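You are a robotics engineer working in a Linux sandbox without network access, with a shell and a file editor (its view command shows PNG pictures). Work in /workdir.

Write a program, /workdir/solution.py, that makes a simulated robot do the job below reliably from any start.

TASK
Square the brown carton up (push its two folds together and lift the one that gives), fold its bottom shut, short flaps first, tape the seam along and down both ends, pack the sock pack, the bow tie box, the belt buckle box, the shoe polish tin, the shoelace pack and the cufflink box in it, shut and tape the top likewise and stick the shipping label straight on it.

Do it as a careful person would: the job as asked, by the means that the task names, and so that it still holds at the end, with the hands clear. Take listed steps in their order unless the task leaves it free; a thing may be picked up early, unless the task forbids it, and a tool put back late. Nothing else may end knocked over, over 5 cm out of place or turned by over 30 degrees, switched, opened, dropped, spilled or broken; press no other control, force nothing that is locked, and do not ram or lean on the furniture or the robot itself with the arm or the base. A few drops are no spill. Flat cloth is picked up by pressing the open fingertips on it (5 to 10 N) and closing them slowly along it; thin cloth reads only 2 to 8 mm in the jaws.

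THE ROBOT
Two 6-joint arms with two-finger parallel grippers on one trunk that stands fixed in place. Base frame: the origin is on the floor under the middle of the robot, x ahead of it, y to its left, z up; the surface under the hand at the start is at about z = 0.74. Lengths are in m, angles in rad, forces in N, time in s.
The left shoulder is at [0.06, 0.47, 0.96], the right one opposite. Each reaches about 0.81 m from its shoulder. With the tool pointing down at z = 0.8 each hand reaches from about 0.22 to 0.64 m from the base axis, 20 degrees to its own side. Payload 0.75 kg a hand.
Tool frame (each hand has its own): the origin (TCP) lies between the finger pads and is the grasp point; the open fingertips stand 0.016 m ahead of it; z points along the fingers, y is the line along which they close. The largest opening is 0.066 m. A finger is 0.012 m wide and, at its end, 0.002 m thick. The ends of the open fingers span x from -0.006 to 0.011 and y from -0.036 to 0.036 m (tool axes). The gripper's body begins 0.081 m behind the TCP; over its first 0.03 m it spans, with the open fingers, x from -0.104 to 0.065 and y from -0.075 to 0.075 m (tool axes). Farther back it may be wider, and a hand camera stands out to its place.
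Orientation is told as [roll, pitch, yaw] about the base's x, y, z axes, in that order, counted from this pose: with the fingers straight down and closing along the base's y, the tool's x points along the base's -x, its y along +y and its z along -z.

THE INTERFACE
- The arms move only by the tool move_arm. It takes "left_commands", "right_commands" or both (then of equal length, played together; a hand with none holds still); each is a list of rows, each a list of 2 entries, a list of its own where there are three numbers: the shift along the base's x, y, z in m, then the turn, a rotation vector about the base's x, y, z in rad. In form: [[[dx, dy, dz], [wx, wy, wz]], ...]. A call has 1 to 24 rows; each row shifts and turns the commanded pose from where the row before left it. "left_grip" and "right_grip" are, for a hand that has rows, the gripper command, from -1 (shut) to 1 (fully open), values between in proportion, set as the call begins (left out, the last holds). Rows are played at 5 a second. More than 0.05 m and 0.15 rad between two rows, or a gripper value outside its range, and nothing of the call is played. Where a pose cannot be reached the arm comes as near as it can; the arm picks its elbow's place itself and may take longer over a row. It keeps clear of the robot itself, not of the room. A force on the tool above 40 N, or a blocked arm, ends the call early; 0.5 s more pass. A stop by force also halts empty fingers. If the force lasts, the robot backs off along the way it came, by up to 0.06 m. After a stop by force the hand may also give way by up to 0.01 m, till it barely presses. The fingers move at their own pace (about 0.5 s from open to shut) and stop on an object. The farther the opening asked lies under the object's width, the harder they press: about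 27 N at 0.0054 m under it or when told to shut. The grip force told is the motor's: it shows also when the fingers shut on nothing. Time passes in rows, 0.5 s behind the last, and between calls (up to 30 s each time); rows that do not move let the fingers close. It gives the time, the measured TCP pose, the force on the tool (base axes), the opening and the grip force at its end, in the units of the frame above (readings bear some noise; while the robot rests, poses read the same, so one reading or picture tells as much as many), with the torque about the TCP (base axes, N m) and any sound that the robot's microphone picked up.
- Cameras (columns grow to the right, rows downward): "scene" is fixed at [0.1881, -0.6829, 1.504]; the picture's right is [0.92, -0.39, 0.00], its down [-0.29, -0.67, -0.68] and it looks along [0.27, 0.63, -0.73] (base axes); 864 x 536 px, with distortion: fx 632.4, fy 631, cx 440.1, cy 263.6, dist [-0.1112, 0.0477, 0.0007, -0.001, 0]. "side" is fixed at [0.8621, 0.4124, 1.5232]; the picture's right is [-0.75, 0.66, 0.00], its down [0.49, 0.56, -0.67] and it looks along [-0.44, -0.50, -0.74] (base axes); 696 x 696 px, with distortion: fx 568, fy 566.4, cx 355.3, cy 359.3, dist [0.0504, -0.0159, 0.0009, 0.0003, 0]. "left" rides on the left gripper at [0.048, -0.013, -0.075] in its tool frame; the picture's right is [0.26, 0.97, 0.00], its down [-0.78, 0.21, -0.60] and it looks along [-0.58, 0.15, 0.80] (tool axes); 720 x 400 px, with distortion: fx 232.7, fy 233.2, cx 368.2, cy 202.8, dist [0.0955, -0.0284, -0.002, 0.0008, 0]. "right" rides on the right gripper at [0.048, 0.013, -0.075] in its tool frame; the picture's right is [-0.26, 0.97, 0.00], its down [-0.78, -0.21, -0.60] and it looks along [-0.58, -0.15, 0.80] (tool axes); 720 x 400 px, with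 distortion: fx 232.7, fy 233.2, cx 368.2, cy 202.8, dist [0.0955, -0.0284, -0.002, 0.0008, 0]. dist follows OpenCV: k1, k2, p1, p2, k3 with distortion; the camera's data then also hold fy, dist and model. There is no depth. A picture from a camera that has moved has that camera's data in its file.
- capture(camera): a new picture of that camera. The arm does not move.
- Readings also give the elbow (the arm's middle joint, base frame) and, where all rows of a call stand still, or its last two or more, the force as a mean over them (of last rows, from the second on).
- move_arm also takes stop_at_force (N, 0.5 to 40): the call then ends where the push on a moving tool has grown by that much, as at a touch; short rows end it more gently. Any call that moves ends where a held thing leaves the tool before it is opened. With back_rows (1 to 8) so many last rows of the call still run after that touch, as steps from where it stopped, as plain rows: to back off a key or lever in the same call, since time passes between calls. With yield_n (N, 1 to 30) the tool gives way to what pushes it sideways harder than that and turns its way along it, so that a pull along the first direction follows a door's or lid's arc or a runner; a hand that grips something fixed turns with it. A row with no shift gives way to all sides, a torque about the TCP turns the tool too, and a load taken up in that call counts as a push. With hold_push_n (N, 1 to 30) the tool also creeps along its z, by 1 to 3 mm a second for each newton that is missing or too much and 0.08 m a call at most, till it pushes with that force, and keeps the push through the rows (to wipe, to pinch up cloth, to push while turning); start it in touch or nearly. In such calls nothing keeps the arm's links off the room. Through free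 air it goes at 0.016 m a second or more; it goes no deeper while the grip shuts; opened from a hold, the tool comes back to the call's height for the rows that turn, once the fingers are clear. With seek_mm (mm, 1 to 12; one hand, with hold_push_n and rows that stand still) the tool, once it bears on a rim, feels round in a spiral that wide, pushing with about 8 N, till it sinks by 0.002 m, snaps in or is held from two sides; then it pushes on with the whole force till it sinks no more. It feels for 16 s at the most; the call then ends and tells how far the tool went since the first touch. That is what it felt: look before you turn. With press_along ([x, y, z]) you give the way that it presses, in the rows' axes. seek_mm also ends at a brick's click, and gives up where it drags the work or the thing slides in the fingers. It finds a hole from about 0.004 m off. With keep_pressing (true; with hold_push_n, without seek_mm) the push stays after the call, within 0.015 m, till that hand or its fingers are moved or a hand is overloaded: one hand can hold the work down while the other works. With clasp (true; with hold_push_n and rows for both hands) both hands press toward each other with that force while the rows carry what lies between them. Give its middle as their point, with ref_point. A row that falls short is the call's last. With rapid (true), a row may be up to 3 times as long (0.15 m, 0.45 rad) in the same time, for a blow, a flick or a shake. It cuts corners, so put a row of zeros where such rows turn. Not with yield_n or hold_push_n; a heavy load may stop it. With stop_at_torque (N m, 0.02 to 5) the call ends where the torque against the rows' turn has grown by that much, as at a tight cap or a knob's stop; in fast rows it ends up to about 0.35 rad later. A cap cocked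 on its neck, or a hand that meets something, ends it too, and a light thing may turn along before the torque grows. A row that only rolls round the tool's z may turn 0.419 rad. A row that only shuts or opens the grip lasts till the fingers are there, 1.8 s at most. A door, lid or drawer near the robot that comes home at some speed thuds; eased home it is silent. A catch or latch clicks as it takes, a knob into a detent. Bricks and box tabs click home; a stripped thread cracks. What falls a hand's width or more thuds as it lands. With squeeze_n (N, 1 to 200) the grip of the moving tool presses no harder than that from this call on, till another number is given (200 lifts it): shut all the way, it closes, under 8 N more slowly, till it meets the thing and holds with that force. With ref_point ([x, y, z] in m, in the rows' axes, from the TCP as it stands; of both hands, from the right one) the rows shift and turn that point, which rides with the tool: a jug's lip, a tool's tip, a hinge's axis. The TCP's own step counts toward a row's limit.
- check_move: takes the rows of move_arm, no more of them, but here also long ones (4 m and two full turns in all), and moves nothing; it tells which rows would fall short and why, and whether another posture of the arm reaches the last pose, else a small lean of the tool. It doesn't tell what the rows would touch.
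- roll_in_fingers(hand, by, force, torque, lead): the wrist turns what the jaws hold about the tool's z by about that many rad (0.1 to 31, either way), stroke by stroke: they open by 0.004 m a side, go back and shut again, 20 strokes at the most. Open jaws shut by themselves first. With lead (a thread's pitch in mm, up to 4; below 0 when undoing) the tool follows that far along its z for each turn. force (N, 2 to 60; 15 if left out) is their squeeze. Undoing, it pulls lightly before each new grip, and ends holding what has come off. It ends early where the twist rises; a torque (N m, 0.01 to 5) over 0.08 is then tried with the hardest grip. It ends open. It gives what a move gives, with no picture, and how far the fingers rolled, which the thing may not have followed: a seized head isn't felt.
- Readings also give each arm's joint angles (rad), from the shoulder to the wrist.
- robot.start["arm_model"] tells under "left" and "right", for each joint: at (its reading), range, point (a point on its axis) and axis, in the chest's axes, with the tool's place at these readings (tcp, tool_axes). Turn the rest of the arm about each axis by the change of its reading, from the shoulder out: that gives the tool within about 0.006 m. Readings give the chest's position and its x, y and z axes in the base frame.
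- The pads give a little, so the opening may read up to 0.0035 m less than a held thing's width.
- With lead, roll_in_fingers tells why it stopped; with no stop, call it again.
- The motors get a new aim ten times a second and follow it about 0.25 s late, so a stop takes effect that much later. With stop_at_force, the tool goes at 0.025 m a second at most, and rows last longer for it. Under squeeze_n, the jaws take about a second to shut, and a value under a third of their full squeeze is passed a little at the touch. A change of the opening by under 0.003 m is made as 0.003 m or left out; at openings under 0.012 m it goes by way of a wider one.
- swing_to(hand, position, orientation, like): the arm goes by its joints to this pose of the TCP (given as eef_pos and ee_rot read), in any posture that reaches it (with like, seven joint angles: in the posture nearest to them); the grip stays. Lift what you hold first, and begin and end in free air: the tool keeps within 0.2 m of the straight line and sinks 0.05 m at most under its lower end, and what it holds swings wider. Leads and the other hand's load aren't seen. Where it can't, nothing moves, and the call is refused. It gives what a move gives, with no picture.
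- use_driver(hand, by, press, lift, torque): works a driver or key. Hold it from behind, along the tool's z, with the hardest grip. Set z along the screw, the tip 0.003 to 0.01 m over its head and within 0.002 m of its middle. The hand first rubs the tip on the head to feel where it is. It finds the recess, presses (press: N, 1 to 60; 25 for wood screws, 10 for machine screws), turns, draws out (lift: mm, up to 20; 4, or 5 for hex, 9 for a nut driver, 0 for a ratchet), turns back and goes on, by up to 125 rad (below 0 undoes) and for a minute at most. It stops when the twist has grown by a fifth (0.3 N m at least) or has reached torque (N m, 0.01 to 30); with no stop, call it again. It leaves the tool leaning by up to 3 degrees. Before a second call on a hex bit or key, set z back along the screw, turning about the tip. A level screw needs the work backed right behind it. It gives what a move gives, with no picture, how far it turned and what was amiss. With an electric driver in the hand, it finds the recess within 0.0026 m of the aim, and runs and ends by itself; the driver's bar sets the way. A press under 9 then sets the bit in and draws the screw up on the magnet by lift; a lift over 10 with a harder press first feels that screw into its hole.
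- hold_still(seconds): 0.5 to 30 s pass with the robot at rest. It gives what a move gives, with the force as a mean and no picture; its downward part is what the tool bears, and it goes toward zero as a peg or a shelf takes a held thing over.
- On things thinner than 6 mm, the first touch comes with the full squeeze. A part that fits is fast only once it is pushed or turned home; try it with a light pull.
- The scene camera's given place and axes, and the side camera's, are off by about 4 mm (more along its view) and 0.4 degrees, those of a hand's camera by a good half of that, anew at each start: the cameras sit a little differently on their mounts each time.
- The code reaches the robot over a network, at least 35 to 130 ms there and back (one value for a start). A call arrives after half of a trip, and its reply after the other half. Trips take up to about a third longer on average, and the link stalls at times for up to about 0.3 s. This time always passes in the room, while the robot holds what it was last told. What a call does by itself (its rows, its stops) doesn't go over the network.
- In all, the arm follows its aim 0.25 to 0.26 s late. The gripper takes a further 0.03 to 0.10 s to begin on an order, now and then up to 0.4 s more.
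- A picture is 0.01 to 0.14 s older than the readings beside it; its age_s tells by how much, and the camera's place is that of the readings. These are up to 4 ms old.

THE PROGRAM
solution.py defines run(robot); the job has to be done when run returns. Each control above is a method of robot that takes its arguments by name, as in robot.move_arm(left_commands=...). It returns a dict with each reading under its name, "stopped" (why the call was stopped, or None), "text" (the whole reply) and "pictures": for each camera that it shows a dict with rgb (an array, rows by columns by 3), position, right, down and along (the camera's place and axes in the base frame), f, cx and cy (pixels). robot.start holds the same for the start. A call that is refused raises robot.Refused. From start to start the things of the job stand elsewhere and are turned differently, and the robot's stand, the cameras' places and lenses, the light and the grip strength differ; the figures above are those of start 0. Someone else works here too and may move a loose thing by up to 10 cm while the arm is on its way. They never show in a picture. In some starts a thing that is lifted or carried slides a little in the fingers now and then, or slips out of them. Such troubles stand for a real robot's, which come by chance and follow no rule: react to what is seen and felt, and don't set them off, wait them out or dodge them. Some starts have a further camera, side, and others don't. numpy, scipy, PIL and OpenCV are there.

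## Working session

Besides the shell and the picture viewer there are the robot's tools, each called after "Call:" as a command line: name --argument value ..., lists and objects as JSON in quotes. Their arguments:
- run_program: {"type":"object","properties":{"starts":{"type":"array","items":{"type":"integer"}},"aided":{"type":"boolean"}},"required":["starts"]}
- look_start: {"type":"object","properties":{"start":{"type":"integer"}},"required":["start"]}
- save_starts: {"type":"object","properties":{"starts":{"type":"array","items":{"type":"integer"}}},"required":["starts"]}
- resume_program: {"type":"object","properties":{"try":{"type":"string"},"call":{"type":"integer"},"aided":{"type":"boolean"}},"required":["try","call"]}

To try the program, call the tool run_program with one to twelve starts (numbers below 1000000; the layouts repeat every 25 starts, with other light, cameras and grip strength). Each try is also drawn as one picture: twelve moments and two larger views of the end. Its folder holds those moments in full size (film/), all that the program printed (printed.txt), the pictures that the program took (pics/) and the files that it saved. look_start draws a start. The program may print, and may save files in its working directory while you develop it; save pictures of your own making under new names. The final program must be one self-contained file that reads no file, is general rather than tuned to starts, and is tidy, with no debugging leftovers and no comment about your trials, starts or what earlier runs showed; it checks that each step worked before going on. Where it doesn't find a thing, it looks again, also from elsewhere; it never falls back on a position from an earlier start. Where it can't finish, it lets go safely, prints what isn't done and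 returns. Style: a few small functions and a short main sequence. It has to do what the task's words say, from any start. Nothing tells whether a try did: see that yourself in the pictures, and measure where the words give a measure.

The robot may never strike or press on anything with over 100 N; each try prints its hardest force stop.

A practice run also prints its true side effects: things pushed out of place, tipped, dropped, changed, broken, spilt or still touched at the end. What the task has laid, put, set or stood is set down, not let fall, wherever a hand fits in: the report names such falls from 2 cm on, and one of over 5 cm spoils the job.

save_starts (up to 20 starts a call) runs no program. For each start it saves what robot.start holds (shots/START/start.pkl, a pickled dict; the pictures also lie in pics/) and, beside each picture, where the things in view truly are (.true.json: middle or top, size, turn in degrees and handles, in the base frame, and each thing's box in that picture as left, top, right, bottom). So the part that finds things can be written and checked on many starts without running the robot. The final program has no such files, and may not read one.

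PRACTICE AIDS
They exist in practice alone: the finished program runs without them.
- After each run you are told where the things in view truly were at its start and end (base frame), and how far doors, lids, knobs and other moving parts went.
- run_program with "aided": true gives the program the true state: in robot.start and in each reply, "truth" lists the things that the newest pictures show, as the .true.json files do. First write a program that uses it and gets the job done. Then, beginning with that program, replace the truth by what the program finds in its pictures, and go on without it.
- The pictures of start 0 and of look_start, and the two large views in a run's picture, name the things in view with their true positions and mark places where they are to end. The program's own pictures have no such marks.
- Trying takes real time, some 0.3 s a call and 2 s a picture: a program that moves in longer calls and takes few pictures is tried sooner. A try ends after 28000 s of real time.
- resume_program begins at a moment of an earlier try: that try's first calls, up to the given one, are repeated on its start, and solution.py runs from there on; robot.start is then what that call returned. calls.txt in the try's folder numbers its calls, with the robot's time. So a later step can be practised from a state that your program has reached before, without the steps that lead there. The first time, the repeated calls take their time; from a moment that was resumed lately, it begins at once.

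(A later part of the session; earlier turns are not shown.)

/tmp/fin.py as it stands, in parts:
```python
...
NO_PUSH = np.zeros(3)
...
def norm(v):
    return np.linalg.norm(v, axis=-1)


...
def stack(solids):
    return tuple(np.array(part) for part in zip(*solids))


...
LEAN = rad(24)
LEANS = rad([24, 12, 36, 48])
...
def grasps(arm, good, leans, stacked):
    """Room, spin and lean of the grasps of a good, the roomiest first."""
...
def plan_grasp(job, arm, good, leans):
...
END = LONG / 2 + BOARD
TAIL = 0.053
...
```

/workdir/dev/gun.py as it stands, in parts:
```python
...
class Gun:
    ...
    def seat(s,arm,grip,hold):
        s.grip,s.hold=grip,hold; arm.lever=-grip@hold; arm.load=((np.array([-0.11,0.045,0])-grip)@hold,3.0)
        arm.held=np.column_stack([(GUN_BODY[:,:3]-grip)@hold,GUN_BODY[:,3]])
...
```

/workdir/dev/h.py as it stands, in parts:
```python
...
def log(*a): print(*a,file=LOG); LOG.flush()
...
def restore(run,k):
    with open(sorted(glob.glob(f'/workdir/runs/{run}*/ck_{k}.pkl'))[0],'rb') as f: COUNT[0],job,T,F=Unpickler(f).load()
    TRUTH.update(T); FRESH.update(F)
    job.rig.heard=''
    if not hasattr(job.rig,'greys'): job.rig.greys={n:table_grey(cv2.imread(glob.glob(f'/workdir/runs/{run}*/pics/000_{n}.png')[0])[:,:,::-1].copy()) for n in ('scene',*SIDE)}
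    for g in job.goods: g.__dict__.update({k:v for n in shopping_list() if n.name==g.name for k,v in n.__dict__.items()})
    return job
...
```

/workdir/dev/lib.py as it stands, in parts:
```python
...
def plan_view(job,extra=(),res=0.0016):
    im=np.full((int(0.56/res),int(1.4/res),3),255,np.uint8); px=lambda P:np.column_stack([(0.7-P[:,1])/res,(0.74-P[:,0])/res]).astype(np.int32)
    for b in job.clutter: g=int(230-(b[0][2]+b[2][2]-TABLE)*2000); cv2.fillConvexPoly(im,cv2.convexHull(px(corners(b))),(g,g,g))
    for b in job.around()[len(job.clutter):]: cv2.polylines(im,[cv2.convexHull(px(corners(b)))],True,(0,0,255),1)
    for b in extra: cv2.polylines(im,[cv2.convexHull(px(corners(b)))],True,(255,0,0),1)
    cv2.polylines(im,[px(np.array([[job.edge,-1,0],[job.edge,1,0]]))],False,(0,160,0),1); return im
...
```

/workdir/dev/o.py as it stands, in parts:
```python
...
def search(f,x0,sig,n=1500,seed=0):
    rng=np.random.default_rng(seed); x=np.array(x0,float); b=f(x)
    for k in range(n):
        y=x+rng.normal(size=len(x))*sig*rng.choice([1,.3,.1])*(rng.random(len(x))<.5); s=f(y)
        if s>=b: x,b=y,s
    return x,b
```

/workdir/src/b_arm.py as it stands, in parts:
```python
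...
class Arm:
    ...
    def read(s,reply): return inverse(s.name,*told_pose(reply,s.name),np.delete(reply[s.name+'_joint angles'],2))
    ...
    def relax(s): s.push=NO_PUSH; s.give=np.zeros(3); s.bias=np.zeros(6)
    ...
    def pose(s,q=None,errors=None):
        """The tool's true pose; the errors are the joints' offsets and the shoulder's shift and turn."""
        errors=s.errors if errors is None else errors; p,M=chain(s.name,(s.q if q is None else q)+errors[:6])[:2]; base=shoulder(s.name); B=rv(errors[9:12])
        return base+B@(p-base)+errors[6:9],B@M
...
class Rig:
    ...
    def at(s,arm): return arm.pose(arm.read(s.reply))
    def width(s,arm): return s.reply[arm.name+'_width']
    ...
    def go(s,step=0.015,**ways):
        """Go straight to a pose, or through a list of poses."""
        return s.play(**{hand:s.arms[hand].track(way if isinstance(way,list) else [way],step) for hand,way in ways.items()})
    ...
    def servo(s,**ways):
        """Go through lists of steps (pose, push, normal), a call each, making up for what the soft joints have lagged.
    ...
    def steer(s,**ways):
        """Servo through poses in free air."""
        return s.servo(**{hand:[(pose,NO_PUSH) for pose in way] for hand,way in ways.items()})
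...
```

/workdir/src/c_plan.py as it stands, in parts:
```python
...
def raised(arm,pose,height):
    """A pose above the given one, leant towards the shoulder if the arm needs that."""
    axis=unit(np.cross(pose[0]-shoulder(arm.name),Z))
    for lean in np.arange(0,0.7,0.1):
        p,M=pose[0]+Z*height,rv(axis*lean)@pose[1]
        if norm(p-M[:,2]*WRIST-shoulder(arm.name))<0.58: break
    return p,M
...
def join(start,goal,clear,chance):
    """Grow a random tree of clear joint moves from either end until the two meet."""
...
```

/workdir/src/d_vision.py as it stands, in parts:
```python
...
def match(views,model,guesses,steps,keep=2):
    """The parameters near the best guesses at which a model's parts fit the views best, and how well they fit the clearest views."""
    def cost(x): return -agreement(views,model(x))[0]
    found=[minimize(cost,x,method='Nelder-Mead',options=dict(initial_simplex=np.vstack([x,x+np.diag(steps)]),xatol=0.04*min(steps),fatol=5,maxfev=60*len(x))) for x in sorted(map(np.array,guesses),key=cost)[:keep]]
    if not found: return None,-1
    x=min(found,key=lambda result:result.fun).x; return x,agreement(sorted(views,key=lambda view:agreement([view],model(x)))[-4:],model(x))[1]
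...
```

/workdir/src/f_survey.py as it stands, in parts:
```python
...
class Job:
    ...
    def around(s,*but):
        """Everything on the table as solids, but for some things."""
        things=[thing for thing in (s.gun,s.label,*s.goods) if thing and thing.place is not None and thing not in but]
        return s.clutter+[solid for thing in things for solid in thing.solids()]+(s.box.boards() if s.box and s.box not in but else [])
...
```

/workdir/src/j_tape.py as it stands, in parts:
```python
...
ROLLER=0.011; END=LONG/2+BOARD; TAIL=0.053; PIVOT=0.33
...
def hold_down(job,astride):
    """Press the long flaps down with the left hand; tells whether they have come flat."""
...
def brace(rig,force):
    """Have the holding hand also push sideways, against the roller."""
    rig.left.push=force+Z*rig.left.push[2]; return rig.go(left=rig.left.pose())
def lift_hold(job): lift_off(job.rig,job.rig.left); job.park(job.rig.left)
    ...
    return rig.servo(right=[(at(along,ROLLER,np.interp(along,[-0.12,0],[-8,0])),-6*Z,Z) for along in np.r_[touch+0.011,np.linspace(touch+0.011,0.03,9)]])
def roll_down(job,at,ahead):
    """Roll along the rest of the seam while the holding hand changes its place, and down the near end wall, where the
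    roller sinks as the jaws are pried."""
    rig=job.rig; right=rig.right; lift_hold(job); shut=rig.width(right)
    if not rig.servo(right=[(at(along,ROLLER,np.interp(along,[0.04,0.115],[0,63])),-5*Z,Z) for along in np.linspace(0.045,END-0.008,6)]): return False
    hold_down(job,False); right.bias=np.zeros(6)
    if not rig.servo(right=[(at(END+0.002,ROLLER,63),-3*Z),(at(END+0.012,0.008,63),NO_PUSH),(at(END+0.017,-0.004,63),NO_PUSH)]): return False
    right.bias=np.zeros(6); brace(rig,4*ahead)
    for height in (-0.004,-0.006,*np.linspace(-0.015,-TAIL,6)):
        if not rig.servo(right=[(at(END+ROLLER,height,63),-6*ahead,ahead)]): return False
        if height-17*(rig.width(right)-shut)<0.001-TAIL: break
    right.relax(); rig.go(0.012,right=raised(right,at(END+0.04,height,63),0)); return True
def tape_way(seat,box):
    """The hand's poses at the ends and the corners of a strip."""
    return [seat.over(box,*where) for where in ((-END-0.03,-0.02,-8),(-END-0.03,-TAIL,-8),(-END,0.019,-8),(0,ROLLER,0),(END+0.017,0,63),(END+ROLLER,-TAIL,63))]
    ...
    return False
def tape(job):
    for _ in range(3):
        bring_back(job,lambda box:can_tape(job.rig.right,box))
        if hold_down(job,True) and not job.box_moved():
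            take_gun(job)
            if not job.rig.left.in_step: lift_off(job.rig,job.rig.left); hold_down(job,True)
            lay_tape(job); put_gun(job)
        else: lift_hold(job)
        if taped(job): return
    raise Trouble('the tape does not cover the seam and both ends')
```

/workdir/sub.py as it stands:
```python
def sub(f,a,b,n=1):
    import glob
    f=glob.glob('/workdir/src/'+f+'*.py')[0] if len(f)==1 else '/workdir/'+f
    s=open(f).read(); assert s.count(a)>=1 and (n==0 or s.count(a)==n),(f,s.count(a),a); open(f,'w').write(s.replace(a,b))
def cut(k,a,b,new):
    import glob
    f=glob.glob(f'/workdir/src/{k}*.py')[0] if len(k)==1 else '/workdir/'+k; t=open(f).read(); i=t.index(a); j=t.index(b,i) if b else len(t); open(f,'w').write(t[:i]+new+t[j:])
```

```bash
cd /workdir && cat > dev/near.py <<'E'
import re,sys,glob,numpy as np
for run in sys.argv[1:]:
  for d in sorted(glob.glob(f'/workdir/runs/{run}*')):
    try: L=open(d+'/log.txt').read().split('\n')
    except OSError: continue
    n=0
    for i,l in enumerate(L):
        if re.match(r'## \d+ roll_down',l) and (n:=n+1)<5:
            j=max(k for k in range(i) if 'hold_down' in L[k]); j0=[k for k in range(j) if ' m r ' in L[k]][-1]; out=[]; seat=[m for m in L[:i] if ' seat ' in m][-1]; wall=[m for m in L[:i] if 'feel_wall' in m][-2].split()[3][:6]
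            R=[m for m in L[j:i] if ' m r ' in m]; pu=np.array([m for m in [re.search(r'push \[(.*?)\]',m)[1].split() for m in R]],float)[3 if len(R)>3 else 0]; a=pu/max(np.linalg.norm(pu),1e-9)
            for m in [L[j0]]+L[j:i]:
                if ' m r ' in m:
                    e=np.array(re.search(r'err \[(.*?)\]',m)[1].split(),float); r=np.array(re.search(r'rot \[(.*?)\]',m)[1].split(),float); w=float(re.search(r' w ([\d.]+)',m)[1]); w0=w if not out else w0
                    lever=a*0.18+np.array([0,0,-0.1]); e=e+np.cross(r,lever); out.append('%d,%d'%(e@a,e[2])+('w%d'%round((w-w0)*1e4) if abs(w-w0)>0.00035 else ''))
                elif 'rip' in m and out: out[-1]+='R'
            g=[m.split()[3] for m in L[i:i+120] if 'tape_gaps' in m]
            print(d.split('/')[-1].replace('_start',':'),seat.split('[')[1].split()[0][:4],wall,' '.join(out[:-1]),'| g',g[-1] if g else '-')
E
python3 dev/near.py 091 08[2-9] | cut -c1-170
```

```text
091:104 0.26 -0.127 0,-7 1,0 -4,2w-15 -3,0w-15 6,-3R 1,-6 1,0 0,4 0,1 0,0 | g 0
091:105 0.24 -0.119 0,-2 0,0 1,2 0,1 3,0w4R 2,-4w9 1,1w11 1,1w11R 0,2w11 | g 0
091:105 0.24 -0.123 -1,0 0,-3 0,5 1,2 6,2w5R 3,-5w7 3,-3w14 1,0w14 0,2w14R | g 0
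091:108 0.24 -0.127 3,-4 2,0 -1,6w-8 -1,-3w-13 5,-2w-10 3,-4w-4R 2,-2 0,1 0,7 | g 0
091:108 0.28 -0.127 0,-5 3,0 -2,2w-7 0,-1w-9 7,-2R 4,-6w6 1,-5w4 0,1w6 0,3w6R | g 0
091:109 0.12 -0.123 0,0 4,2 -1,0 0,-2 1,-2w4R 1,1w4 0,1w6R 0,-1w6 1,1w9R 0,1w9 | g 0
091:109 0.28 -0.127 -9,-7 0,-6 -1,4 0,2 12,-1R 2,0 0,0 0,7 1,2R 0,2 0,1R 0,-1 | g 0
091:110 0.25 -0.123 0,-2 4,2 1,6 0,-8w-11 5,-2R 1,-4 0,1 0,0 0,-4 0,-2 | g 0
091:110 0.24 -0.123 2,-5 4,1 -1,3w-13 2,-6w-11 6,-1w-7 4,-3 1,-4R 0,1 1,-2R 0,-4 | g 0
091:111 0.22 -0.123 0,-6 4,0 0,6w-7 -4,-3w-7 7,-3w7R 2,-4w14 1,0w14 0,5w14 | g 0
091:111 0.22 -0.123 0,-1 2,0 1,3 0,0 10,0w14R 1,-5w18 0,4w18 0,7w18 | g 0
091:114 0.25 -0.123 0,-3 2,0 0,4 -2,0 5,-1w16R 1,-5w16 0,2w16 0,1w16R 0,2w16 | g 0
091:114 0.30 -0.123 1,-3 4,0 0,2 0,0 7,-2w13R 1,-6w13 0,1w15 0,0w15R 0,0w15 | g 0
091:116 0.13 -0.115 0,0 4,0 -3,0 0,1 1,-3R 1,-3 2,-3w5R 0,-4w5 0,1w5 0,4w5R 0,6w5 | g 0
091:116 0.08 -0.115 0,0 0,-2 0,2 1,0 2,-1R 1,-1 0,2 0,2R 0,-1 0,0R 0,1 0,0R | g 0
091:119 0.24 -0.123 1,-4 2,2 4,5 7,14w4R 28,15R 23,16 21,25 10,22w24 | g 3
091:119 0.05 -0.123 0,-7 3,1 3,5 5,14R 30,15R 24,17 20,22w6 11,18w25 | g 2
091:119 0.24 -0.123 0,-4 5,1R 2,5 6,14 30,15R 24,17 21,25 12,23w22 | g 2
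091:119 0.02 -0.123 1,-6 4,1 3,6w-4 5,14R 28,15R 26,16 20,20w9 | g 2
091:121 0.24 -0.127 1,-1 3,0 -1,2 0,-1 2,-1R 2,-3 0,-1 0,0w6 0,4w6R 0,0w6 | g 0
091:121 0.16 -0.127 1,-3 1,0 -2,3 -2,-1 1,-4w9R 1,-3w9 0,1w9 0,4w9R 0,1w9 0,-1w9R | g 0
091:126 0.07 -0.127 0,-3 5,1 -1,3 -2,-2w-4 0,-1R 1,0 1,-2 0,-2R 0,-3w7 0,-1w7 | g 0
091:126 0.11 -0.127 1,-1 2,0 -1,1w-4 1,-1w-4 3,-1R 1,-1 0,0 0,0 0,-2R 0,-1R 0,-1 | g 0
082:69 0.26 -0.123 -1,-4 1,0 -1,1 0,1 7,-2w10R 1,-6w10 0,0w14 0,5w14R 0,2w14 | g 0
082:69 0.26 -0.123 0,-2 -2,0 1,2 0,0 6,-1w10R 3,-5w13 0,-3w13 0,4w13 0,9w13R 0,3w13R | g 0
083:51 0.09 -0.123 0,-1 2,0 -2,1 0,0 -1,0R 1,1 0,-1R 0,0 0,0 0,0w6R 0,0w6 | g 0
083:51 0.18 -0.123 0,0 0,-2 0,3 0,1 4,1R 1,-3 2,1R 0,4 0,0 0,0w6R 0,0w6 | g 0
083:53 0.07 -0.123 1,-5 2,0 0,6w-12 0,-1w-12 3,0R 5,-4w4R 1,-5w7 0,0w7 0,0w7 | g 0
083:54 0.34 -0.119 0,-1 3,0 0,3 0,-1 3,-1w4R 2,-3w8 1,-3w8 1,1w8 1,4w8R 0,1w8 | g 0
083:54 0.27 -0.115 0,-1 0,0 0,1 -1,3 -1,0w4R 1,3w4 0,2w4R 0,-2w4 0,1w4 0,0w4R 0,0w8R | g 0
083:55 0.04 -0.123 0,-1 3,0 0,0 0,0 4,0w4R 2,-3w6 1,-3w9R 0,0w10 0,3w10 0,1w11R | g 1
083:55 0.02 -0.123 0,-1 3,-1 1,-1 1,3 6,0w4R 3,-5w7 2,-4w10 1,-2w13R 1,0w15 | g 0
083:55 0.10 -0.123 1,-3 6,0 0,1 1,0 7,-4R 4,-7w8 4,-6w13R 0,-3w13 0,3w13 | g 0
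083:56 0.12 -0.123 1,-5 2,0 0,7w-4 -4,-4w-10 0,-4w-7R 0,-2w-7 0,4w-7 1,1w-7R 0,2w-7 0,1w-7 0,-1w-7 0,0w-7 | g 1
083:56 0.00 -0.123 -1,-6 6,0 -1,5 -4,-4w-6 1,-4w4R 1,-2w4 1,-1w7R 2,-1w10 2,-3w14 | g 1
083:56 0.23 -0.123 2,-4 4,0 1,6 -2,-7w-6 1,-4R 0,-2 2,-7w4R 0,-6w4 0,0w4 0,1w4 | g 0
083:57 0.26 -0.127 0,-5 2,2 1,7 -4,0w-11 10,-3w5R 0,-4w8 0,1w8 0,1w8 | g 3
083:57 0.27 -0.127 0,-5 3,0 -2,2w-5 1,-4w-5 7,-1w9R 2,-7w9 0,-1w9R 0,1w9 0,3w9 0,0w11 | g 0
083:63 0.26 -0.131 0,-4 1,2 -2,3w-9 -2,0w-9 8,-3 2,-3w5R 0,-4w5 0,2w5 0,6w5 0,3w5 | g 0
085:83 0.25 -0.123 2,-2 1,1 -3,3w-13 -2,-1w-13 5,-1w-7 1,-4w-7R 2,-7R 0,-1 0,0 0,3 | g 0
085:83 0.24 -0.123 0,-4 1,1 -1,3 0,-1 5,-1R 3,-3w10 0,-7w10R 0,0w10 1,2w10 | g 0
085:85 0.31 -0.123 -1,-1 2,0 1,3 -2,0 1,0w4R 1,0w6 2,-4w8R 0,-5w8R 0,0w8 0,1w8 0,4w10 | g 0
085:85 0.33 -0.119 0,-1 3,0 0,1 1,0 4,-2w6R 2,-7w6 1,-3w7 0,0w8 0,5w8R 1,4w8 0,1w8R | g 0
085:89 0.06 -0.123 0,-3 3,0 0,3 0,0 4,0w9R 2,-2w12 0,0w12 0,1w12R 0,-1w12 | g 0
085:89 0.14 -0.127 0,-2 5,0 -2,0 1,0 6,-2w9R 5,-8w15 1,-5w15R 0,1w15 0,6w15 | g 0
085:90 0.08 -0.115 0,-3 2,0 0,2 -3,1 -2,0R 1,2 0,0R 0,0 0,0R 0,0 0,-1 | g 0
085:90 0.01 -0.123 0,-1 2,0 0,1 -2,0 -3,-1R 1,0w4 0,-2w4R 0,0w4 0,-1w4 0,0w4R 0,1w6 | g 0
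085:91 0.14 -0.119 0,0 0,-1 0,0 0,1 2,0R 2,-1 0,-2R 0,0 0,3 0,1R 1,-1 0,0w4 | g 0
085:91 -0.0 -0.123 1,0 3,0 0,0 -1,1 2,-5R 1,-7 0,-2R 0,4 0,3 0,0R 1,-3R 0,0 | g 0
085:96 0.28 -0.123 1,-2 2,0 0,2 -1,1 4,-3w6R 2,-1w10 0,-1w10 0,0w10R 0,3w10 0,0w12 | g 0
085:96 0.28 -0.123 0,-1 -3,-3 0,1 0,1 5,-3w8R 1,-4w8 0,-1w10 0,4w10 0,3w10R 1,1w12 | g 0
085:97 0.12 -0.123 0,-5 4,0 1,5 -4,10 4,-2w4R 0,-4w4 0,2w4 0,1w4 0,-1w4 | g 0
085:97 0.10 -0.123 0,-1 6,0 -2,2 1,-1 5,-2w8R 7,-7w19 1,-5w19R 0,0w19 | g 0
085:98 0.00 -0.127 -2,-2 5,1 -1,1 -3,1 -2,-1w6R 0,2w6 0,-4w6R 0,-1w6 0,-2w6R 0,-1w9 | g 0
085:99 0.22 -0.123 0,-6 3,0 0,6 -2,-4w-9 8,-3w6R 1,-2w6 0,6w6 1,3w12 | g 2
085:99 0.11 -0.127 1,-4 4,0R 0,4 -3,-4w-21 11,-3w-6R 3,-3 0,0 0,4 | g 0
085:99 0.25 -0.123 0,-1 0,0 -1,3 0,1 6,-1w9R 2,-4w9 0,-3w9 0,3w9 0,0w12R 0,0w12R | g 0
086:101 0.05 -0.127 -1,-3 3,0 1,2 -3,-1 -1,-1w6R 0,0w6 0,0w6 0,0w6 1,0w9R 0,1w12 | g 0
086:101 0.03 -0.123 2,-3 5,0 0,1 0,-2 2,-2R 3,2w6 1,0w6R 1,0w9R 0,-1w9 0,-2w9R | g 0
086:52 0.24 -0.123 0,-2 -1,-1 1,4 0,0 2,0R 2,0 0,1R 0,0 0,0R 0,1 0,3 0,4w6 | g 0
086:52 0.23 -0.123 0,0 0,0 -1,2 0,3 0,5R 0,6 3,1 0,2R 0,1 0,0R 1,0 0,1w6R | g 0
086:53 0.29 -0.131 0,-6 2,0 -3,1w-11 -1,0w-11 7,0w-5 2,-5R 0,0 0,4 1,2 0,0 | g 0
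086:53 0.17 -0.131 0,0 0,-3 1,3 0,1 6,0w6R 5,-6w16 1,-4w16 0,1w16 | g 0
086:56 0.13 -0.123 0,-5 7,0 0,5 -5,-4w-6 1,-2w4R 2,0w4 0,-3w4R 0,-3w4 0,-3w7 | g 0
086:56 0.04 -0.123 1,-2 1,0 1,2 0,0 0,0R 0,-1 0,1 0,1 0,-1R 1,0w6 0,0w6R | g 0
086:57 0.30 -0.123 3,-3 4,0 1,6 -4,-5w-14R 7,-7R 1,-5 0,-1 0,4 0,2 0,0 | g 0
086:57 0.29 -0.123 0,-4 3,1 -2,4w-8 0,-1w-8 8,-1w6R 1,-9w6 0,-3w6 0,4w6 0,1w6R 0,1w6 | g 0
086:59 0.16 -0.127 0,-3 1,1w4 -2,6w-4 -3,-1w-4 3,-1w8R 0,-3w8 0,-4w12R 0,1w12 0,5w12 | g 0
086:59 0.19 -0.123 2,0 1,-5 0,3 1,1 11,0w4R 5,-4w12 1,-5w16 0,2w16 1,5w16R | g -
086:62 0.3 -0.123 0,1 0,-6 0,5 0,2 28,-1 11,4w5 12,0 7,8 1,4 0,3 -2,1 -2,2 | g 12
086:62 0.30 -0.123 3,-4 2,0 -3,1w-10 -1,0w-10 13,-3R 1,-1 0,5R 0,0w5 0,0w5 | g 0
086:62 0.26 -0.123 0,-2 1,0 0,0 0,0 9,-5w10 2,-8w10R 0,-2w10 0,4w10R 0,8w10 0,1w10R | g 0
086:63 0.24 -0.119 1,-3 1,0 -2,4w-4 0,0w-7 5,0w5R 2,-4w7 1,0w7R 0,3w7 0,5w7 | g 0
086:63 0.24 -0.123 1,-4 2,2 -1,3w-7 0,-1w-7 6,-1R 4,-6w7 0,-6w7 0,0w7 0,8w7 | g 0
086:92 0.27 -0.127 0,-4 1,0 0,2 0,0w-5 5,-3R 4,-2w6 0,-3w8R 0,0w8 0,0w8 | g 0
086:92 0.26 -0.123 0,0 0,-4 2,2 0,1 8,-3w5R 4,-5w15 0,-5w13 0,1w13 0,8w13 | g 1
086:92 0.28 -0.123 1,-1 0,-5 1,1 1,2 11,-2R 6,-6w13 1,-5w13 0,1w13 0,6w13R | g 0
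086:93 0.03 -0.119 -1,0 5,0 0,2 -1,0 0,-3w5R 0,0w6 0,0w6R 0,-1w6 1,0w8R 0,0w8 0,0w10 | g 0
086:93 0.25 -0.123 0,-1 5,0 -1,1 0,0 2,-5R 3,-4 0,-2 0,2 0,4w5 0,3w5R 0,3w5 | g 0
086:95 0.25 -0.123 1,-5 5,0 0,5 -5,-6w-9 5,-4R 0,-6w7 0,-1w7 0,4w7 0,3w7 | g 0
086:95 0.27 -0.127 0,0 4,0 0,-1 0,0 10,-5w15R 3,-8w19 0,0w19 0,5w19 | g 0
086:98 -0.0 -0.123 0,-1 4,0 0,2 -2,1 0,2w6R 1,0w6R 1,-4w9 1,0w12R 1,-1w15 | g 0
086:98 0.02 -0.123 0,0 0,-1 1,2 1,1 2,0R 0,0 0,0R 0,0 0,0 0,0w6R 0,0w6R | g 0
```

```bash
cd /workdir && cat > /tmp/a.py <<'E'
exec(open('/workdir/sub.py').read())
cut('j','def roll_down','def tape_way','''def roll_off(rig,at):
    """Roll out over the near edge until the roller has sunk beside the end wall; returns where it will meet that wall."""
    right=rig.right; right.bias=np.zeros(6)
    if not rig.servo(right=[(at(END+0.002,ROLLER,63),-3*Z),(at(END+0.012,0.008,63),NO_PUSH)]): return None
    for along in END+np.arange(0.017,0.05,0.007):
        if not rig.steer(right=[at(along,-0.004,63)]): return None
        (p,M),(p_now,M_now)=right.pose(),rig.at(right); right.bias=np.zeros(6)
        if (p_now-p+(M_now-M)@right.lever)[2]<0.007: return along-0.006
def roll_down(job,at,ahead):
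    """Roll along the rest of the seam while the holding hand changes its place, and down the near end wall, where the
    roller sinks as the jaws are pried."""
    rig=job.rig; right=rig.right; lift_hold(job); shut=rig.width(right)
    if not rig.servo(right=[(at(along,ROLLER,np.interp(along,[0.04,0.115],[0,63])),-5*Z,Z) for along in np.linspace(0.045,END-0.008,6)]): return False
    hold_down(job,False); wall=roll_off(rig,at)
    if wall is None: return False
    brace(rig,4*ahead)
    for height in (-0.004,-0.006,*np.linspace(-0.015,-TAIL,6)):
        if not rig.servo(right=[(at(wall,height,63),-6*ahead,ahead)]): return False
        if height-17*(rig.width(right)-shut)<0.001-TAIL: break
    right.relax(); rig.go(0.012,right=raised(right,at(wall+0.029,height,63),0)); return True
''')
sub('j','''def tape(job):
    for _ in range(3):''','''def tape(job):
    for _ in range(2):''')
E
python3 /tmp/a.py; cat src/g_goods.py; ./sm 091_start104
```

```text
SECTION='Handling the goods'
LEAN=rad(24); LEANS=rad([24,12,36,48])
def opening(width): return float(min(1,2*width/0.066-1))
def back_off(pose,far): return pose[0]-pose[1][:,2]*far,pose[1]
def grasp(good,foot,K,lean):
    """Hand pose that holds a good by its upper half; foot is the middle of its underside, K its axes."""
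    M=K@ry(-lean)@DOWN; return foot+K@Z*(good.size[2]-0.007)-M@[0.001,0,0.009],M
def grasp_pose(good,spin,lean): foot,K=good.frame(); return grasp(good,foot,K@rz(spin),lean)
def gape(good,spin):
    """The gripper command that clears a good; one that is grasped askew turns as the fingers close."""
    skew=0 if good.round else abs(wrap(spin,np.pi/2)); return opening(good.size[1]/np.cos(skew)+0.022*np.tan(skew)+0.016)
def grasp_room(arm,good,spin,lean,stacked): return room_for(arm,grasp_pose(good,spin,lean),stacked,gape(good,spin))
def grasps(arm,good,leans,stacked):
    """Room, spin and lean of the grasps of a good, the roomiest first."""
    spins=np.arange(0,6.28,np.pi/6 if good.round else np.pi/2 if good.size[0]<0.055 else np.pi); most=(0.06-good.size[1])*20
    return sorted([(grasp_room(arm,good,spin+skew,lean,stacked)-0.005*abs(lean-LEAN)-0.006*abs(skew),spin+skew,lean)
                   for lean in leans for spin in spins for skew in np.array([0,-0.5,0.5,-1,1])*most],reverse=True)
def best_room(arm,good,leans,stacked): return grasps(arm,good,leans,stacked)[0][0]
def slide(rig,arm,start,goal,solids):
    """Press the shut fingertips on the top of something and draw it along; tells whether the arm could do that."""
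    stacked=stack(solids); choices=[]
    for lean,roll in rad([(10,80),(20,80),(30,80),(38,80),(30,45),(40,45)]):
        for M in [rz(heading)@ry(-lean)@DOWN@rz(side*roll) for heading in np.arange(0,6.28,np.pi/8) for side in (1,-1)]:
            ends=[poke(point,Z,M) for point in (start,goal)]; choices.append((min(room_for(arm,pose,stacked,-1) for pose in ends)-0.012*abs(lean-0.45),ends))
    for room,(first,last) in sorted(choices,key=lambda choice:-choice[0]):
        if room<-0.006: break
        try: q=posture(arm,[raised(arm,first,0.05),first,last,raised(arm,last,0.05)])
        except Unreachable: continue
        travel(rig,arm,q,solids,-1); rig.steer(**{arm.name:[up(first,0.02),up(first,0.006)]}); points=np.linspace(first[0],last[0],2+int(norm(goal-start)/0.025))
        rig.servo(**{arm.name:[((point,first[1]),2*(k>1)*unit(goal-start)-5*Z,Z) for k,point in enumerate([points[0],*points,points[-1]])]})
        arm.relax(); rig.go(**{arm.name:[up(last,0.01),raised(arm,last,0.05)]})
        return True
    return False
def free_up(job,arm,good,leans):
    """Slide a good the shortest free way to where it can be grasped; tells whether there is one."""
    solids=job.around(good); stacked=stack(solids); top=good.top(); ways=[rz(heading)@X for heading in np.arange(0,6.28,np.pi/8)]
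    for far in np.arange(0.015,0.25,0.015):
        ways=[way for way in ways if 0.04<(top+way*far)[0]-job.edge<0.4 and footing(good.at(good.place+way*far).solids()[0],solids)>0.004]
        for room,*way in sorted([(best_room(arm,good.at(good.place+way*far),leans,stacked),*way) for way in ways],reverse=True):
            if room<0.004: break
            for hand in job.rig.arms.values():
                if slide(job.rig,hand,top,top+np.array(way)*far,solids): good.place=good.place+np.array(way)*far; job.park(job.rig.right); return True
    return False
def way_down(arm,pose,stacked,grip):
    """From where the hand's camera sees what lies at a grasp down to it: along the fingers, or else more steeply."""
    starts=[back_off(pose,0.09),raised(arm,back_off(pose,0.045),0.045),raised(arm,pose,0.09)]
    return [max(starts,key=lambda start:min(room_for(arm,start,stacked,grip),0.006)),raised(arm,pose,0.03),pose]
def grasp_way(arm,good,spin,lean,stacked):
    """Down on to a good and up with it."""
    pose=grasp_pose(good,spin,lean); return way_down(arm,pose,stacked,gape(good,spin))+[raised(arm,pose,0.07)]
def roomy_posture(arm,way,stacked,grip):
    """The first joints for a way along which the arm keeps off the solids and its wrist off its stops, or None."""
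    def fits(path): return np.abs(path[:,[3,5]]).max()<2.85 and min(gaps(body(arm,q,grip),stacked).min() for q in path)>-0.004
    with contextlib.suppress(Unreachable): return posture(arm,way,fits)
def plan_grasp(job,arm,good,leans):
    stacked=stack(job.around(good))
    for room,spin,lean in grasps(arm,good,leans,stacked):
        if room<-0.003: break
        q=roomy_posture(arm,grasp_way(arm,good,spin,lean,stacked),stacked,gape(good,spin))
        if q is not None: return q,spin,lean
def holding(rig,arm,good): return arm.grip<0 and abs(rig.width(arm)+0.002-good.size[1])<0.009
def take(job,arm,good,leans):
    """Pick a good up from the table; returns the lean of the grasp, or None if other things leave no room for it."""
    rig=job.rig
    for _ in range(8):
        plan=plan_grasp(job,arm,good,leans)
        if not plan:
            if arm is rig.right or not (free_up(job,arm,good,leans) or pass_over(job,good,leans)): return None
            job.look_for(good,arm); continue
        q,spin,lean=plan; heading=good.place[2]; wide=gape(good,spin); travel(rig,arm,q,job.around(),wide); moved=job.look_for(good,arm)
        turned=0 if good.round else wrap(good.place[2]-heading,np.pi/2 if good.size[0]<0.055 else np.pi); spin+=heading+turned-good.place[2]
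        way=grasp_way(arm,good,spin,lean,stack(job.around(good)))
        if moved>0.012 or abs(turned)>0.2: continue
        travel(rig,arm,q,job.around())
        if not arm.can_track(way[1:]): continue
        rig.steer(**{arm.name:way[1:2]}); rig.settle(arm); rig.steer(**{arm.name:[up(way[2],0.014),way[2]]})
        if rig.at(arm)[0][2]<way[2][0][2]+0.006:
            rig.settle(arm); rig.grip(arm,opening(good.size[1]+0.004))
            if good.has_tipped(rig.grip(arm,-1)+0.002):
                way=grasp_way(arm,good,spin,lean,stack(job.around(good))); rig.grip(arm,gape(good,0)); rig.go(**{arm.name:way[2]}); rig.grip(arm,-1)
        arm.relax()
        if holding(rig,arm,good) and rig.go(**{arm.name:way[3]}) and holding(rig,arm,good):
            arm.held=np.array([[*ry(lean)@[x*(good.size[0]/2-0.015),0,good.size[2]/2-0.007]+Z*0.009,0.026] for x in (-1,0,1)]); job.carried=arm,good,way; return lean
        rig.grip(arm,wide); rig.go(**{arm.name:way[0]}); job.look_for(good,arm)
    raise Trouble(f'the {good.name} could not be picked up')
def set_down(job,arm,good,way):
    """Bring the held good down a way, let it go and come back; tells whether it was held to the end."""
    rig=job.rig; travel(rig,arm,way,job.around(good))
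    if holding(rig,arm,good): rig.steer(**{arm.name:way[1:]})
    held=holding(rig,arm,good)
    if held and rig.at(arm)[0][2]>way[-1][0][2]+0.02: raise Trouble(f'the {good.name} does not come down')
    arm.let_go(); job.carried=None; arm.relax(); rig.grip(arm,opening(good.size[1]+0.014))
    rig.go(0.02,**{arm.name:[pose for pose in way[::-1] if pose[0][2]>arm.pose()[0][2]+0.005] or way[0]}); return held
def put_back(job):
    """Set the carried good down where it was taken from."""
    arm,good,way=job.carried; set_down(job,arm,good,way[:3])
def area(place,low,high): middle,_,half=block([*low,0],[*high,0.1]); return spot(place)+rz(place[2])@middle,rz(place[2]),half
def free_places(job,good,zone):
    """The good as it would lie at the places outside a zone where it has room and leaves room for the fingers at the others,
    with that room; the tops of goods that are packed later count as the least roomy."""
    fingers=[area(other.place,[-0.015,-other.size[1]/2-0.012],[0.015,other.size[1]/2+0.012]) for other in job.goods if other is not good and not other.round]
    solids=job.around(good,job.box)+zone+fingers; base=shoulder('left')[:2]
    def turned(xy,level): return [good.at(np.r_[xy,np.arctan2(*(xy-base)[::-1])+turn],level) for turn in rad([0,-25,25,-50,50,-80,80])]
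    grid=np.mgrid[job.edge+0.035:job.edge+0.4:0.012,-0.1:0.5:0.012].reshape(2,-1).T; grid=grid[norm(grid-base)>0.27]
    for xy in grid[gaps(np.array([[*spot(xy,0.003),good.size[1]/2+0.006] for xy in grid]),stack(solids)).min(1)>0]:
        for there in turned(xy,0):
            room=footing(there.solids()[0],solids)
            if room>0.004: yield there,room
    for other in job.goods[job.goods.index(good)+1:]:
        for there in turned(other.place[:2],other.size[2]):
            if footing(there.solids()[0],job.around(good,other,job.box)+zone)>0.004: yield there,-0.002
def when_packing(job,*but):
    """What will stand on the table while the goods are packed, as stacked solids."""
    box=Carton(BENCH,True,True); box.flaps[::2]=-19; return stack(job.around(job.box,*but)+box.boards())
def free_place(job,arm,good,zone,lean):
    """The good at the best of those places, near by and easily grasped again, or None."""
    now=stack(job.around(good)); later=when_packing(job,good) if zone else now; zone=zone or job.box.boards()
    places=[(min(room,grasp_room(arm,there,0,lean,now),grasp_room(arm,there,0,LEAN,later))-0.02*norm(there.place[:2]-good.place[:2]),there) for there,room in free_places(job,good,zone)]
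    for room,there in sorted(places,key=lambda entry:-entry[0])[:80]:
        if room>-0.014 and all(roomy_posture(arm,grasp_way(arm,there,0,*case),case[1],gape(good,0)) is not None for case in ((lean,now),(LEAN,later))): return there
def move_to(job,arm,good,there,lean):
    way=grasp_way(arm,there.at(there.place,there.level+0.001),0,lean,stack(job.around(good)))
    if set_down(job,arm,good,way[:3]): good.place,good.level=there.place,there.level
    job.look_for(good,arm); job.park(arm)
def put_aside(job,good,zone):
    """Move a good out of a zone, or at least to where it can be grasped better; tells whether there was room to pick it up."""
    arm=job.rig.left; lean=take(job,arm,good,LEANS)
    if lean is None: return False
    there=free_place(job,arm,good,zone,lean) or lean!=LEAN and free_place(job,arm,good,[],lean)
    if not there: raise Trouble(f'there is no room to put the {good.name} aside')
    move_to(job,arm,good,there,lean); return True
def pass_over(job,good,leans):
    """Have the right hand bring a far good to where the left one can grasp it; tells whether it could."""
    left,right=job.rig.left,job.rig.right; solids=job.around(good); stacked=stack(solids); places=np.mgrid[job.edge+0.045:0.55:0.02,-0.15:0.2:0.02,0.4:1.3:0.4].reshape(3,-1).T
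    if norm(good.top()-shoulder('left'))<0.66: return False
    if not plan_grasp(job,right,good,LEANS) and free_up(job,right,good,LEANS): job.look_for(good,right)
    plan=plan_grasp(job,right,good,LEANS)
    for there in map(good.at,places[np.argsort(-places[:,1])] if plan else ()):
        if footing(there.solids()[0],solids)>0.008 and grasp_room(right,there,0,plan[2],stacked)>0.003 and best_room(left,there,leans,stacked)>0.003:
            job.park(left); lean=take(job,right,good,[plan[2]])
            if lean is not None: move_to(job,right,good,there,lean)
            return lean is not None
    return False
def make_way(job,good,zone):
    """Put a neighbour of a hemmed-in good further off."""
    away=np.arctan2(*(good.place[:2]-shoulder('left')[:2])[::-1]); zone=zone+[area([*good.place[:2],away],[-0.16,-0.08],[0.07,0.08])]
    near=sorted([other for other in job.goods if other is not good and footing(other.solids()[0],zone[-1:])<0],key=lambda other:norm(other.place[:2]-good.place[:2]))
    if not any(put_aside(job,other,zone) for other in near): raise Trouble(f'there is no room to grasp the {good.name}')
def clear(job,zone):
    """Put aside the goods that lie in a zone or where the carton is worked on, and if possible those that it would hide."""
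    left=job.rig.left; zone=zone+[area(BENCH,[-0.11,-0.145],[0.11,0.145]),area(LYING,[-0.155,-0.14],[0.075,0.14])]
    later=when_packing(job,*job.goods)
    for _ in range(16):
        inside=[good for good in job.goods if footing(good.solids()[0],zone)<0]
        inside.sort(key=lambda good:-min(best_room(left,good,[LEAN],stack(job.around(good))),0.003)-0.001*good.size[0])
        if not inside: break
        if not any(put_aside(job,good,zone) for good in inside): make_way(job,inside[0],zone)
    else: raise Trouble('the goods could not be put out of the way')
    for good in job.goods:
        if good.place[1]<0.12 and best_room(left,good,[LEAN],later)<-0.002: put_aside(job,good,zone)
def stow_way(job,good):
    """The way down on to a good's stack in the middle of the carton, where the short flaps do not sweep."""
    arm=job.rig.left; box=job.box; level=stack_level(job,good); K=rz(box.place[2]); tilted=K@ry(-good.row*good.tilt)@rz(-np.pi/2); edge=spot(box.place,level)+K@X*good.row*(0.036-good.size[1]/2)
    pose=grasp(good,edge+tilted@Y*good.row*good.size[1]/2,tilted,LEAN); top=box.rim()+FLAP+0.02-level
    return [raised(arm,pose,top),raised(arm,pose,top/2),up(pose,0.025),up(pose,0.002)]
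def is_packed(job,good):
    """Whether the left hand's camera, looking down into the carton, finds the good's paint there."""
    rig=job.rig; box=job.box; inside=stack([area(box.place,[-SHORT/2,-LONG/2],[SHORT/2,LONG/2])]); level=stack_level(job,good)+good.size[2]
    for view in look(rig,rig.left,spot(box.place,level),[(0.05,0,0.25,0)],job.around()):
        if any(gaps(np.array([[*spot(xy,0.01),0]]),inside)[0,0]<0 for xy in view.blobs(good.paint,level,good.patch[2],0.012)): return True
    return False
def stack_level(job,good): return 0.009+sum(other.size[2] for other in job.packed if other.row==good.row)
def stow(job,good):
    arm=job.rig.left
    if stack_level(job,good)+good.size[2]>TALL: good.row*=-1
    for _ in range(7):
        if take(job,arm,good,[LEAN]) is None:
            zone=[area(job.box.place,[-0.11,-0.145],[0.11,0.145])]
            if not put_aside(job,good,zone): make_way(job,good,zone)
            continue
        travel(job.rig,arm,stow_way(job,good),job.around(good)); job.box_moved()
        if set_down(job,arm,good,stow_way(job,good)) or is_packed(job,good): return
        job.look_for(good,arm)
    raise Trouble(f'the {good.name} could not be packed')
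def pack(job):
    while job.goods:
        if not is_set_up(job.box): job.look_at_box(6,40); set_up(job)
        stow(job,job.goods[0]); job.packed.append(job.goods.pop(0))
    job.look_at_box(6,60)
== runs/091_start104 G=24.0
 [0@0] [1@71] PU PU PU SL SL [2@229] [3@260] [4@301] [5@387] seat0.26 snap g3 g0 [6@520] [7@562] [8@593] [9@629] 
  T644 'there is no room to grasp the bow tie box' pack>stow>make_way
  
  T662 'there is no room to grasp the bow tie box' pack>stow>make_way
  
  T676 'there is no room to grasp the bow tie box' pack>stow>make_way
  
  T693 'there is no room to grasp the bow tie box' pack>stow>make_way
 
```

```bash
cd /workdir && grep '^##' runs/091_start104/log.txt | grep -v ' box [0-9]' | sed -n '2,34p' | cut -c1-150; grep '^##' runs/091_start104/log.txt | sed -n '/STEP 9/,/TROUBLE/p' | cut -c1-200; cat src/c_plan.py | sed -n 1,45p; cat > /tmp/b.py <<'E'
exec(open('/workdir/dev/lib.py').read())
job=restore('091_start104','fail'); rig=job.rig; good=job.goods[0]; print(good.name,good.place,good.level,good.size,[g.name for g in job.packed]); st=stack(job.around(good))
for r in grasps(rig.left,good,LEANS,st)[:8]: print(np.array(r))
print(plan_grasp(job,rig.left,good,[LEAN]),plan_grasp(job,rig.left,good,LEANS),plan_grasp(job,rig.right,good,LEANS))
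j0=restore('091_start104',1)
cv2.imwrite('v/m.png',np.vstack([plan_view(j0),plan_view(job)]))
E
python3 /tmp/b.py
```

```text
## 39 cal True 0.97 9s n=15 [ 0.469 -0.244 -0.307] ERR [-3  5  0] 0.4 
## 71 tape gun True 0.75 8.3s [ 0.531 -0.551  0.208] ERR [-4  3] 1
## 71 label True 0.91 8.1s [0.633 0.123 0.262] ERR [-2  4] 0
## 71 bow tie box True 0.84 2.7s [0.382 0.069 1.367] ERR [-2  5] -1
## 71 sock pack True 0.94 2.6s [ 0.296 -0.044  2.218] ERR [-3  4] 0
## 71 shoelace pack True 0.80 2.5s [0.514 0.06  1.407] ERR [-3  5] -1
## 71 belt buckle box True 0.64 3.4s [0.378 0.186 1.725] ERR [-1  3] 2
## 71 cufflink box True 0.85 2.5s [0.283 0.105 0.114] ERR [-3  5] -0
## 71 shoe polish tin True 0.71 2.4s [0.479 0.195 0.055] ERR [-1  4] 0
## STEP 1 square the carton at call 71 293s
## 76 bow tie box True 0.91 0.2s [0.382 0.068 1.381] ERR [-2  4] 0
## 90 bow tie box True 0.93 0.2s [ 0.586  0.248 -1.795] ERR [-2  2] 0
## 97 sock pack True 0.93 0.2s [ 0.298 -0.043  2.228] ERR [-1  5] 1
## 109 take 0.4188790204786391 sock pack 1s
## 115 set_down True sock pack 0s
## 117 sock pack True 0.91 0.2s [0.277 0.218 0.518] ERR [-1  7] -0
## 119 put_aside True sock pack 7s
## 124 shoelace pack True 0.87 0.2s [0.516 0.058 1.448] ERR [-1  3] 1
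## 135 take 0.4188790204786391 shoelace pack 0s
## 141 set_down True shoelace pack 0s
## 143 shoelace pack True 0.90 0.2s [0.509 0.091 2.445] ERR [-1  3] 0
## 145 put_aside True shoelace pack 9s
## 157 slide True 0s
## 174 slide True 1s
## 190 moved False
## 196 lift_fold 0.4104346477007451 0s
## 201 lift_fold 0.40183138373747046 0s
## 201 gives True 0s
## 205 lift_fold 0.33535490922912886 0s
## STEP 2 stand it bottom up at call 229 587s
## 236 moved False
## STEP 3 spread the bottom flaps at call 260 648s
## 265 moved False
## STEP 9 pack the goods at call 629 1125s
## 635 bow tie box True 0.93 0.2s [0.586 0.247 1.344] ERR [-2  1] 0
## 644 bow tie box True 0.95 0.2s [0.652 0.265 1.374] ERR [-1  3] 2
## 644 free_up False bow tie box 0s
## 644 pass_over False bow tie box 0s
## 644 take None bow tie box 1s
## 644 free_up False bow tie box 0s
## 644 pass_over False bow tie box 0s
## 644 take None bow tie box 0s
## 644 put_aside False bow tie box 0s
## TROUBLE 644 Trouble('there is no room to grasp the bow tie box') do>pack>stow>make_way
SECTION='Ways through free air'
NOTE='Spheres (x, y, z, radius) that cover a finger and the rest of the hand, in tool axes.'
FINGER=np.array([[.002,.002,.012,.005],[.001,.005,-.002,.010],[0,.008,-.02,.016],[.012,.011,-.043,.016],[-.012,.011,-.043,.016],[0,.01,-.065,.021]])
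PALM=np.array([[0,y,-.086,.023] for y in (-.058,-.03,0,.03,.058)]+[[0,0,-.115,.04],[0,.03,-.115,.028],[0,-.03,-.115,.028],[0,0,-.16,.035],[0,0,-.2,.042],[-.094,0,-.112,.033],[-.055,0,-.125,.02],[.055,0,-.08,.016],[.04,0,-.095,.016]])
FINGERTIPS=np.array([[x,y,0.016] for x in (-0.004,0.007) for y in (-0.002,0.002)]); TIP=FINGERTIPS.mean(0)
NOTE="The layer of things on the table and what stands behind it; the robot's deck and the axes of its shoulders."
ROOM=[block([-1,-2,0],[2,2,.82]),block([.69,-2,0],[2,2,1.06])]
TRUNK=stack([block([-.5,-.62,0],[.16,.62,.83])]+[block(shoulder(hand)-Z*0.13,shoulder(hand)) for hand in SIDE])
WRISTS=np.array([[0,0,1.5,*wrist] for wrist in [(0,1,0),(0,-1,0),(2,-1,-2),(2,1,-2),(-2,1,2),(-2,-1,2),(3,1,0),(-3,1,0),(2,1,2),(-2,1,-2)]])
def poke(point,normal,M):
    """Pose in which the shut fingertips, turned as M, touch a point of a face."""
    return point-M@TIP-normal*((FINGERTIPS-TIP)@M.T@normal).min(),M
def attitude(spin,across,along):
    """Axes of a hand that points down, spun by some degrees and slanted by two slopes."""
    return tool([across,along,-1],rz(rad(spin))@Y)
def raised(arm,pose,height):
    """A pose above the given one, leant towards the shoulder if the arm needs that."""
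    axis=unit(np.cross(pose[0]-shoulder(arm.name),Z))
    for lean in np.arange(0,0.7,0.1):
        p,M=pose[0]+Z*height,rv(axis*lean)@pose[1]
        if norm(p-M[:,2]*WRIST-shoulder(arm.name))<0.58: break
    return p,M
def lift_off(rig,arm):
    """Take a hand that is not parked straight up from whatever it touches."""
    arm.relax(); way=[rig.at(arm),raised(arm,rig.at(arm),0.05)]
    if not np.allclose(arm.q,PARK) and arm.can_track(way): rig.go(**{arm.name:way})
def body(arm,q,grip=None):
    """Spheres that cover the arm, its hand and what the hand holds."""
    p,M,points,_=chain(arm.name,q+arm.errors[:6]); finger=FINGER+[0,0.0165*((arm.grip if grip is None else grip)+1),0,0]
    hand=np.vstack([finger,finger*[1,-1,1,1],PALM,arm.held]); links=np.vstack([np.linspace(points[2],points[3],7)[:-1],np.linspace(points[2],points[0],7)[1:4]])
    return np.vstack([np.column_stack([p+hand[:,:3]@M.T,hand[:,3]]),np.column_stack([links,np.full(len(links),0.042)])])
def own_room(spheres):
    """How much farther a body keeps from the trunk than the robot insists on, and its hand from its own upper arm."""
    return min((gaps(spheres[:-3],TRUNK)-[0.012,0.118,0.118]).min(),apart(spheres[:-9],spheres[-3:]))
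def room_for(arm,pose,stacked,grip):
    """How far the arm keeps from the solids at a pose, less a little if its elbow or wrist is nearly straight."""
    for near in WRISTS[:3]:
        try: q=arm.solve(pose,near)
        except Unreachable: continue
        spheres=body(arm,q,grip); return min(gaps(spheres,stacked).min(),2*own_room(spheres),0.012)-0.01*ramp(q[2],0.9,0.5)-0.01*ramp(abs(q[4]),0.5,0.1)
    return -1
def join(start,goal,clear,chance):
    """Grow a random tree of clear joint moves from either end until the two meet."""
    trees=[[[start]],[[goal]]]; low=LOW+[1.6,.7,.55,.05,2.2 if min(start[4],goal[4])>0 else .05,.05]
    for k in range(1500):
bow tie box [0.652 0.265 1.374] 0 [0.085 0.048 0.026] []
[-1.     3.142  0.419]
[-1.     0.     0.419]
[-1.001  3.262  0.419]
[-1.001  3.022  0.419]
[-1.001  0.12   0.419]
[-1.001 -0.12   0.419]
[-1.001  3.142  0.628]
[-1.001  3.142  0.209]
None None None
```

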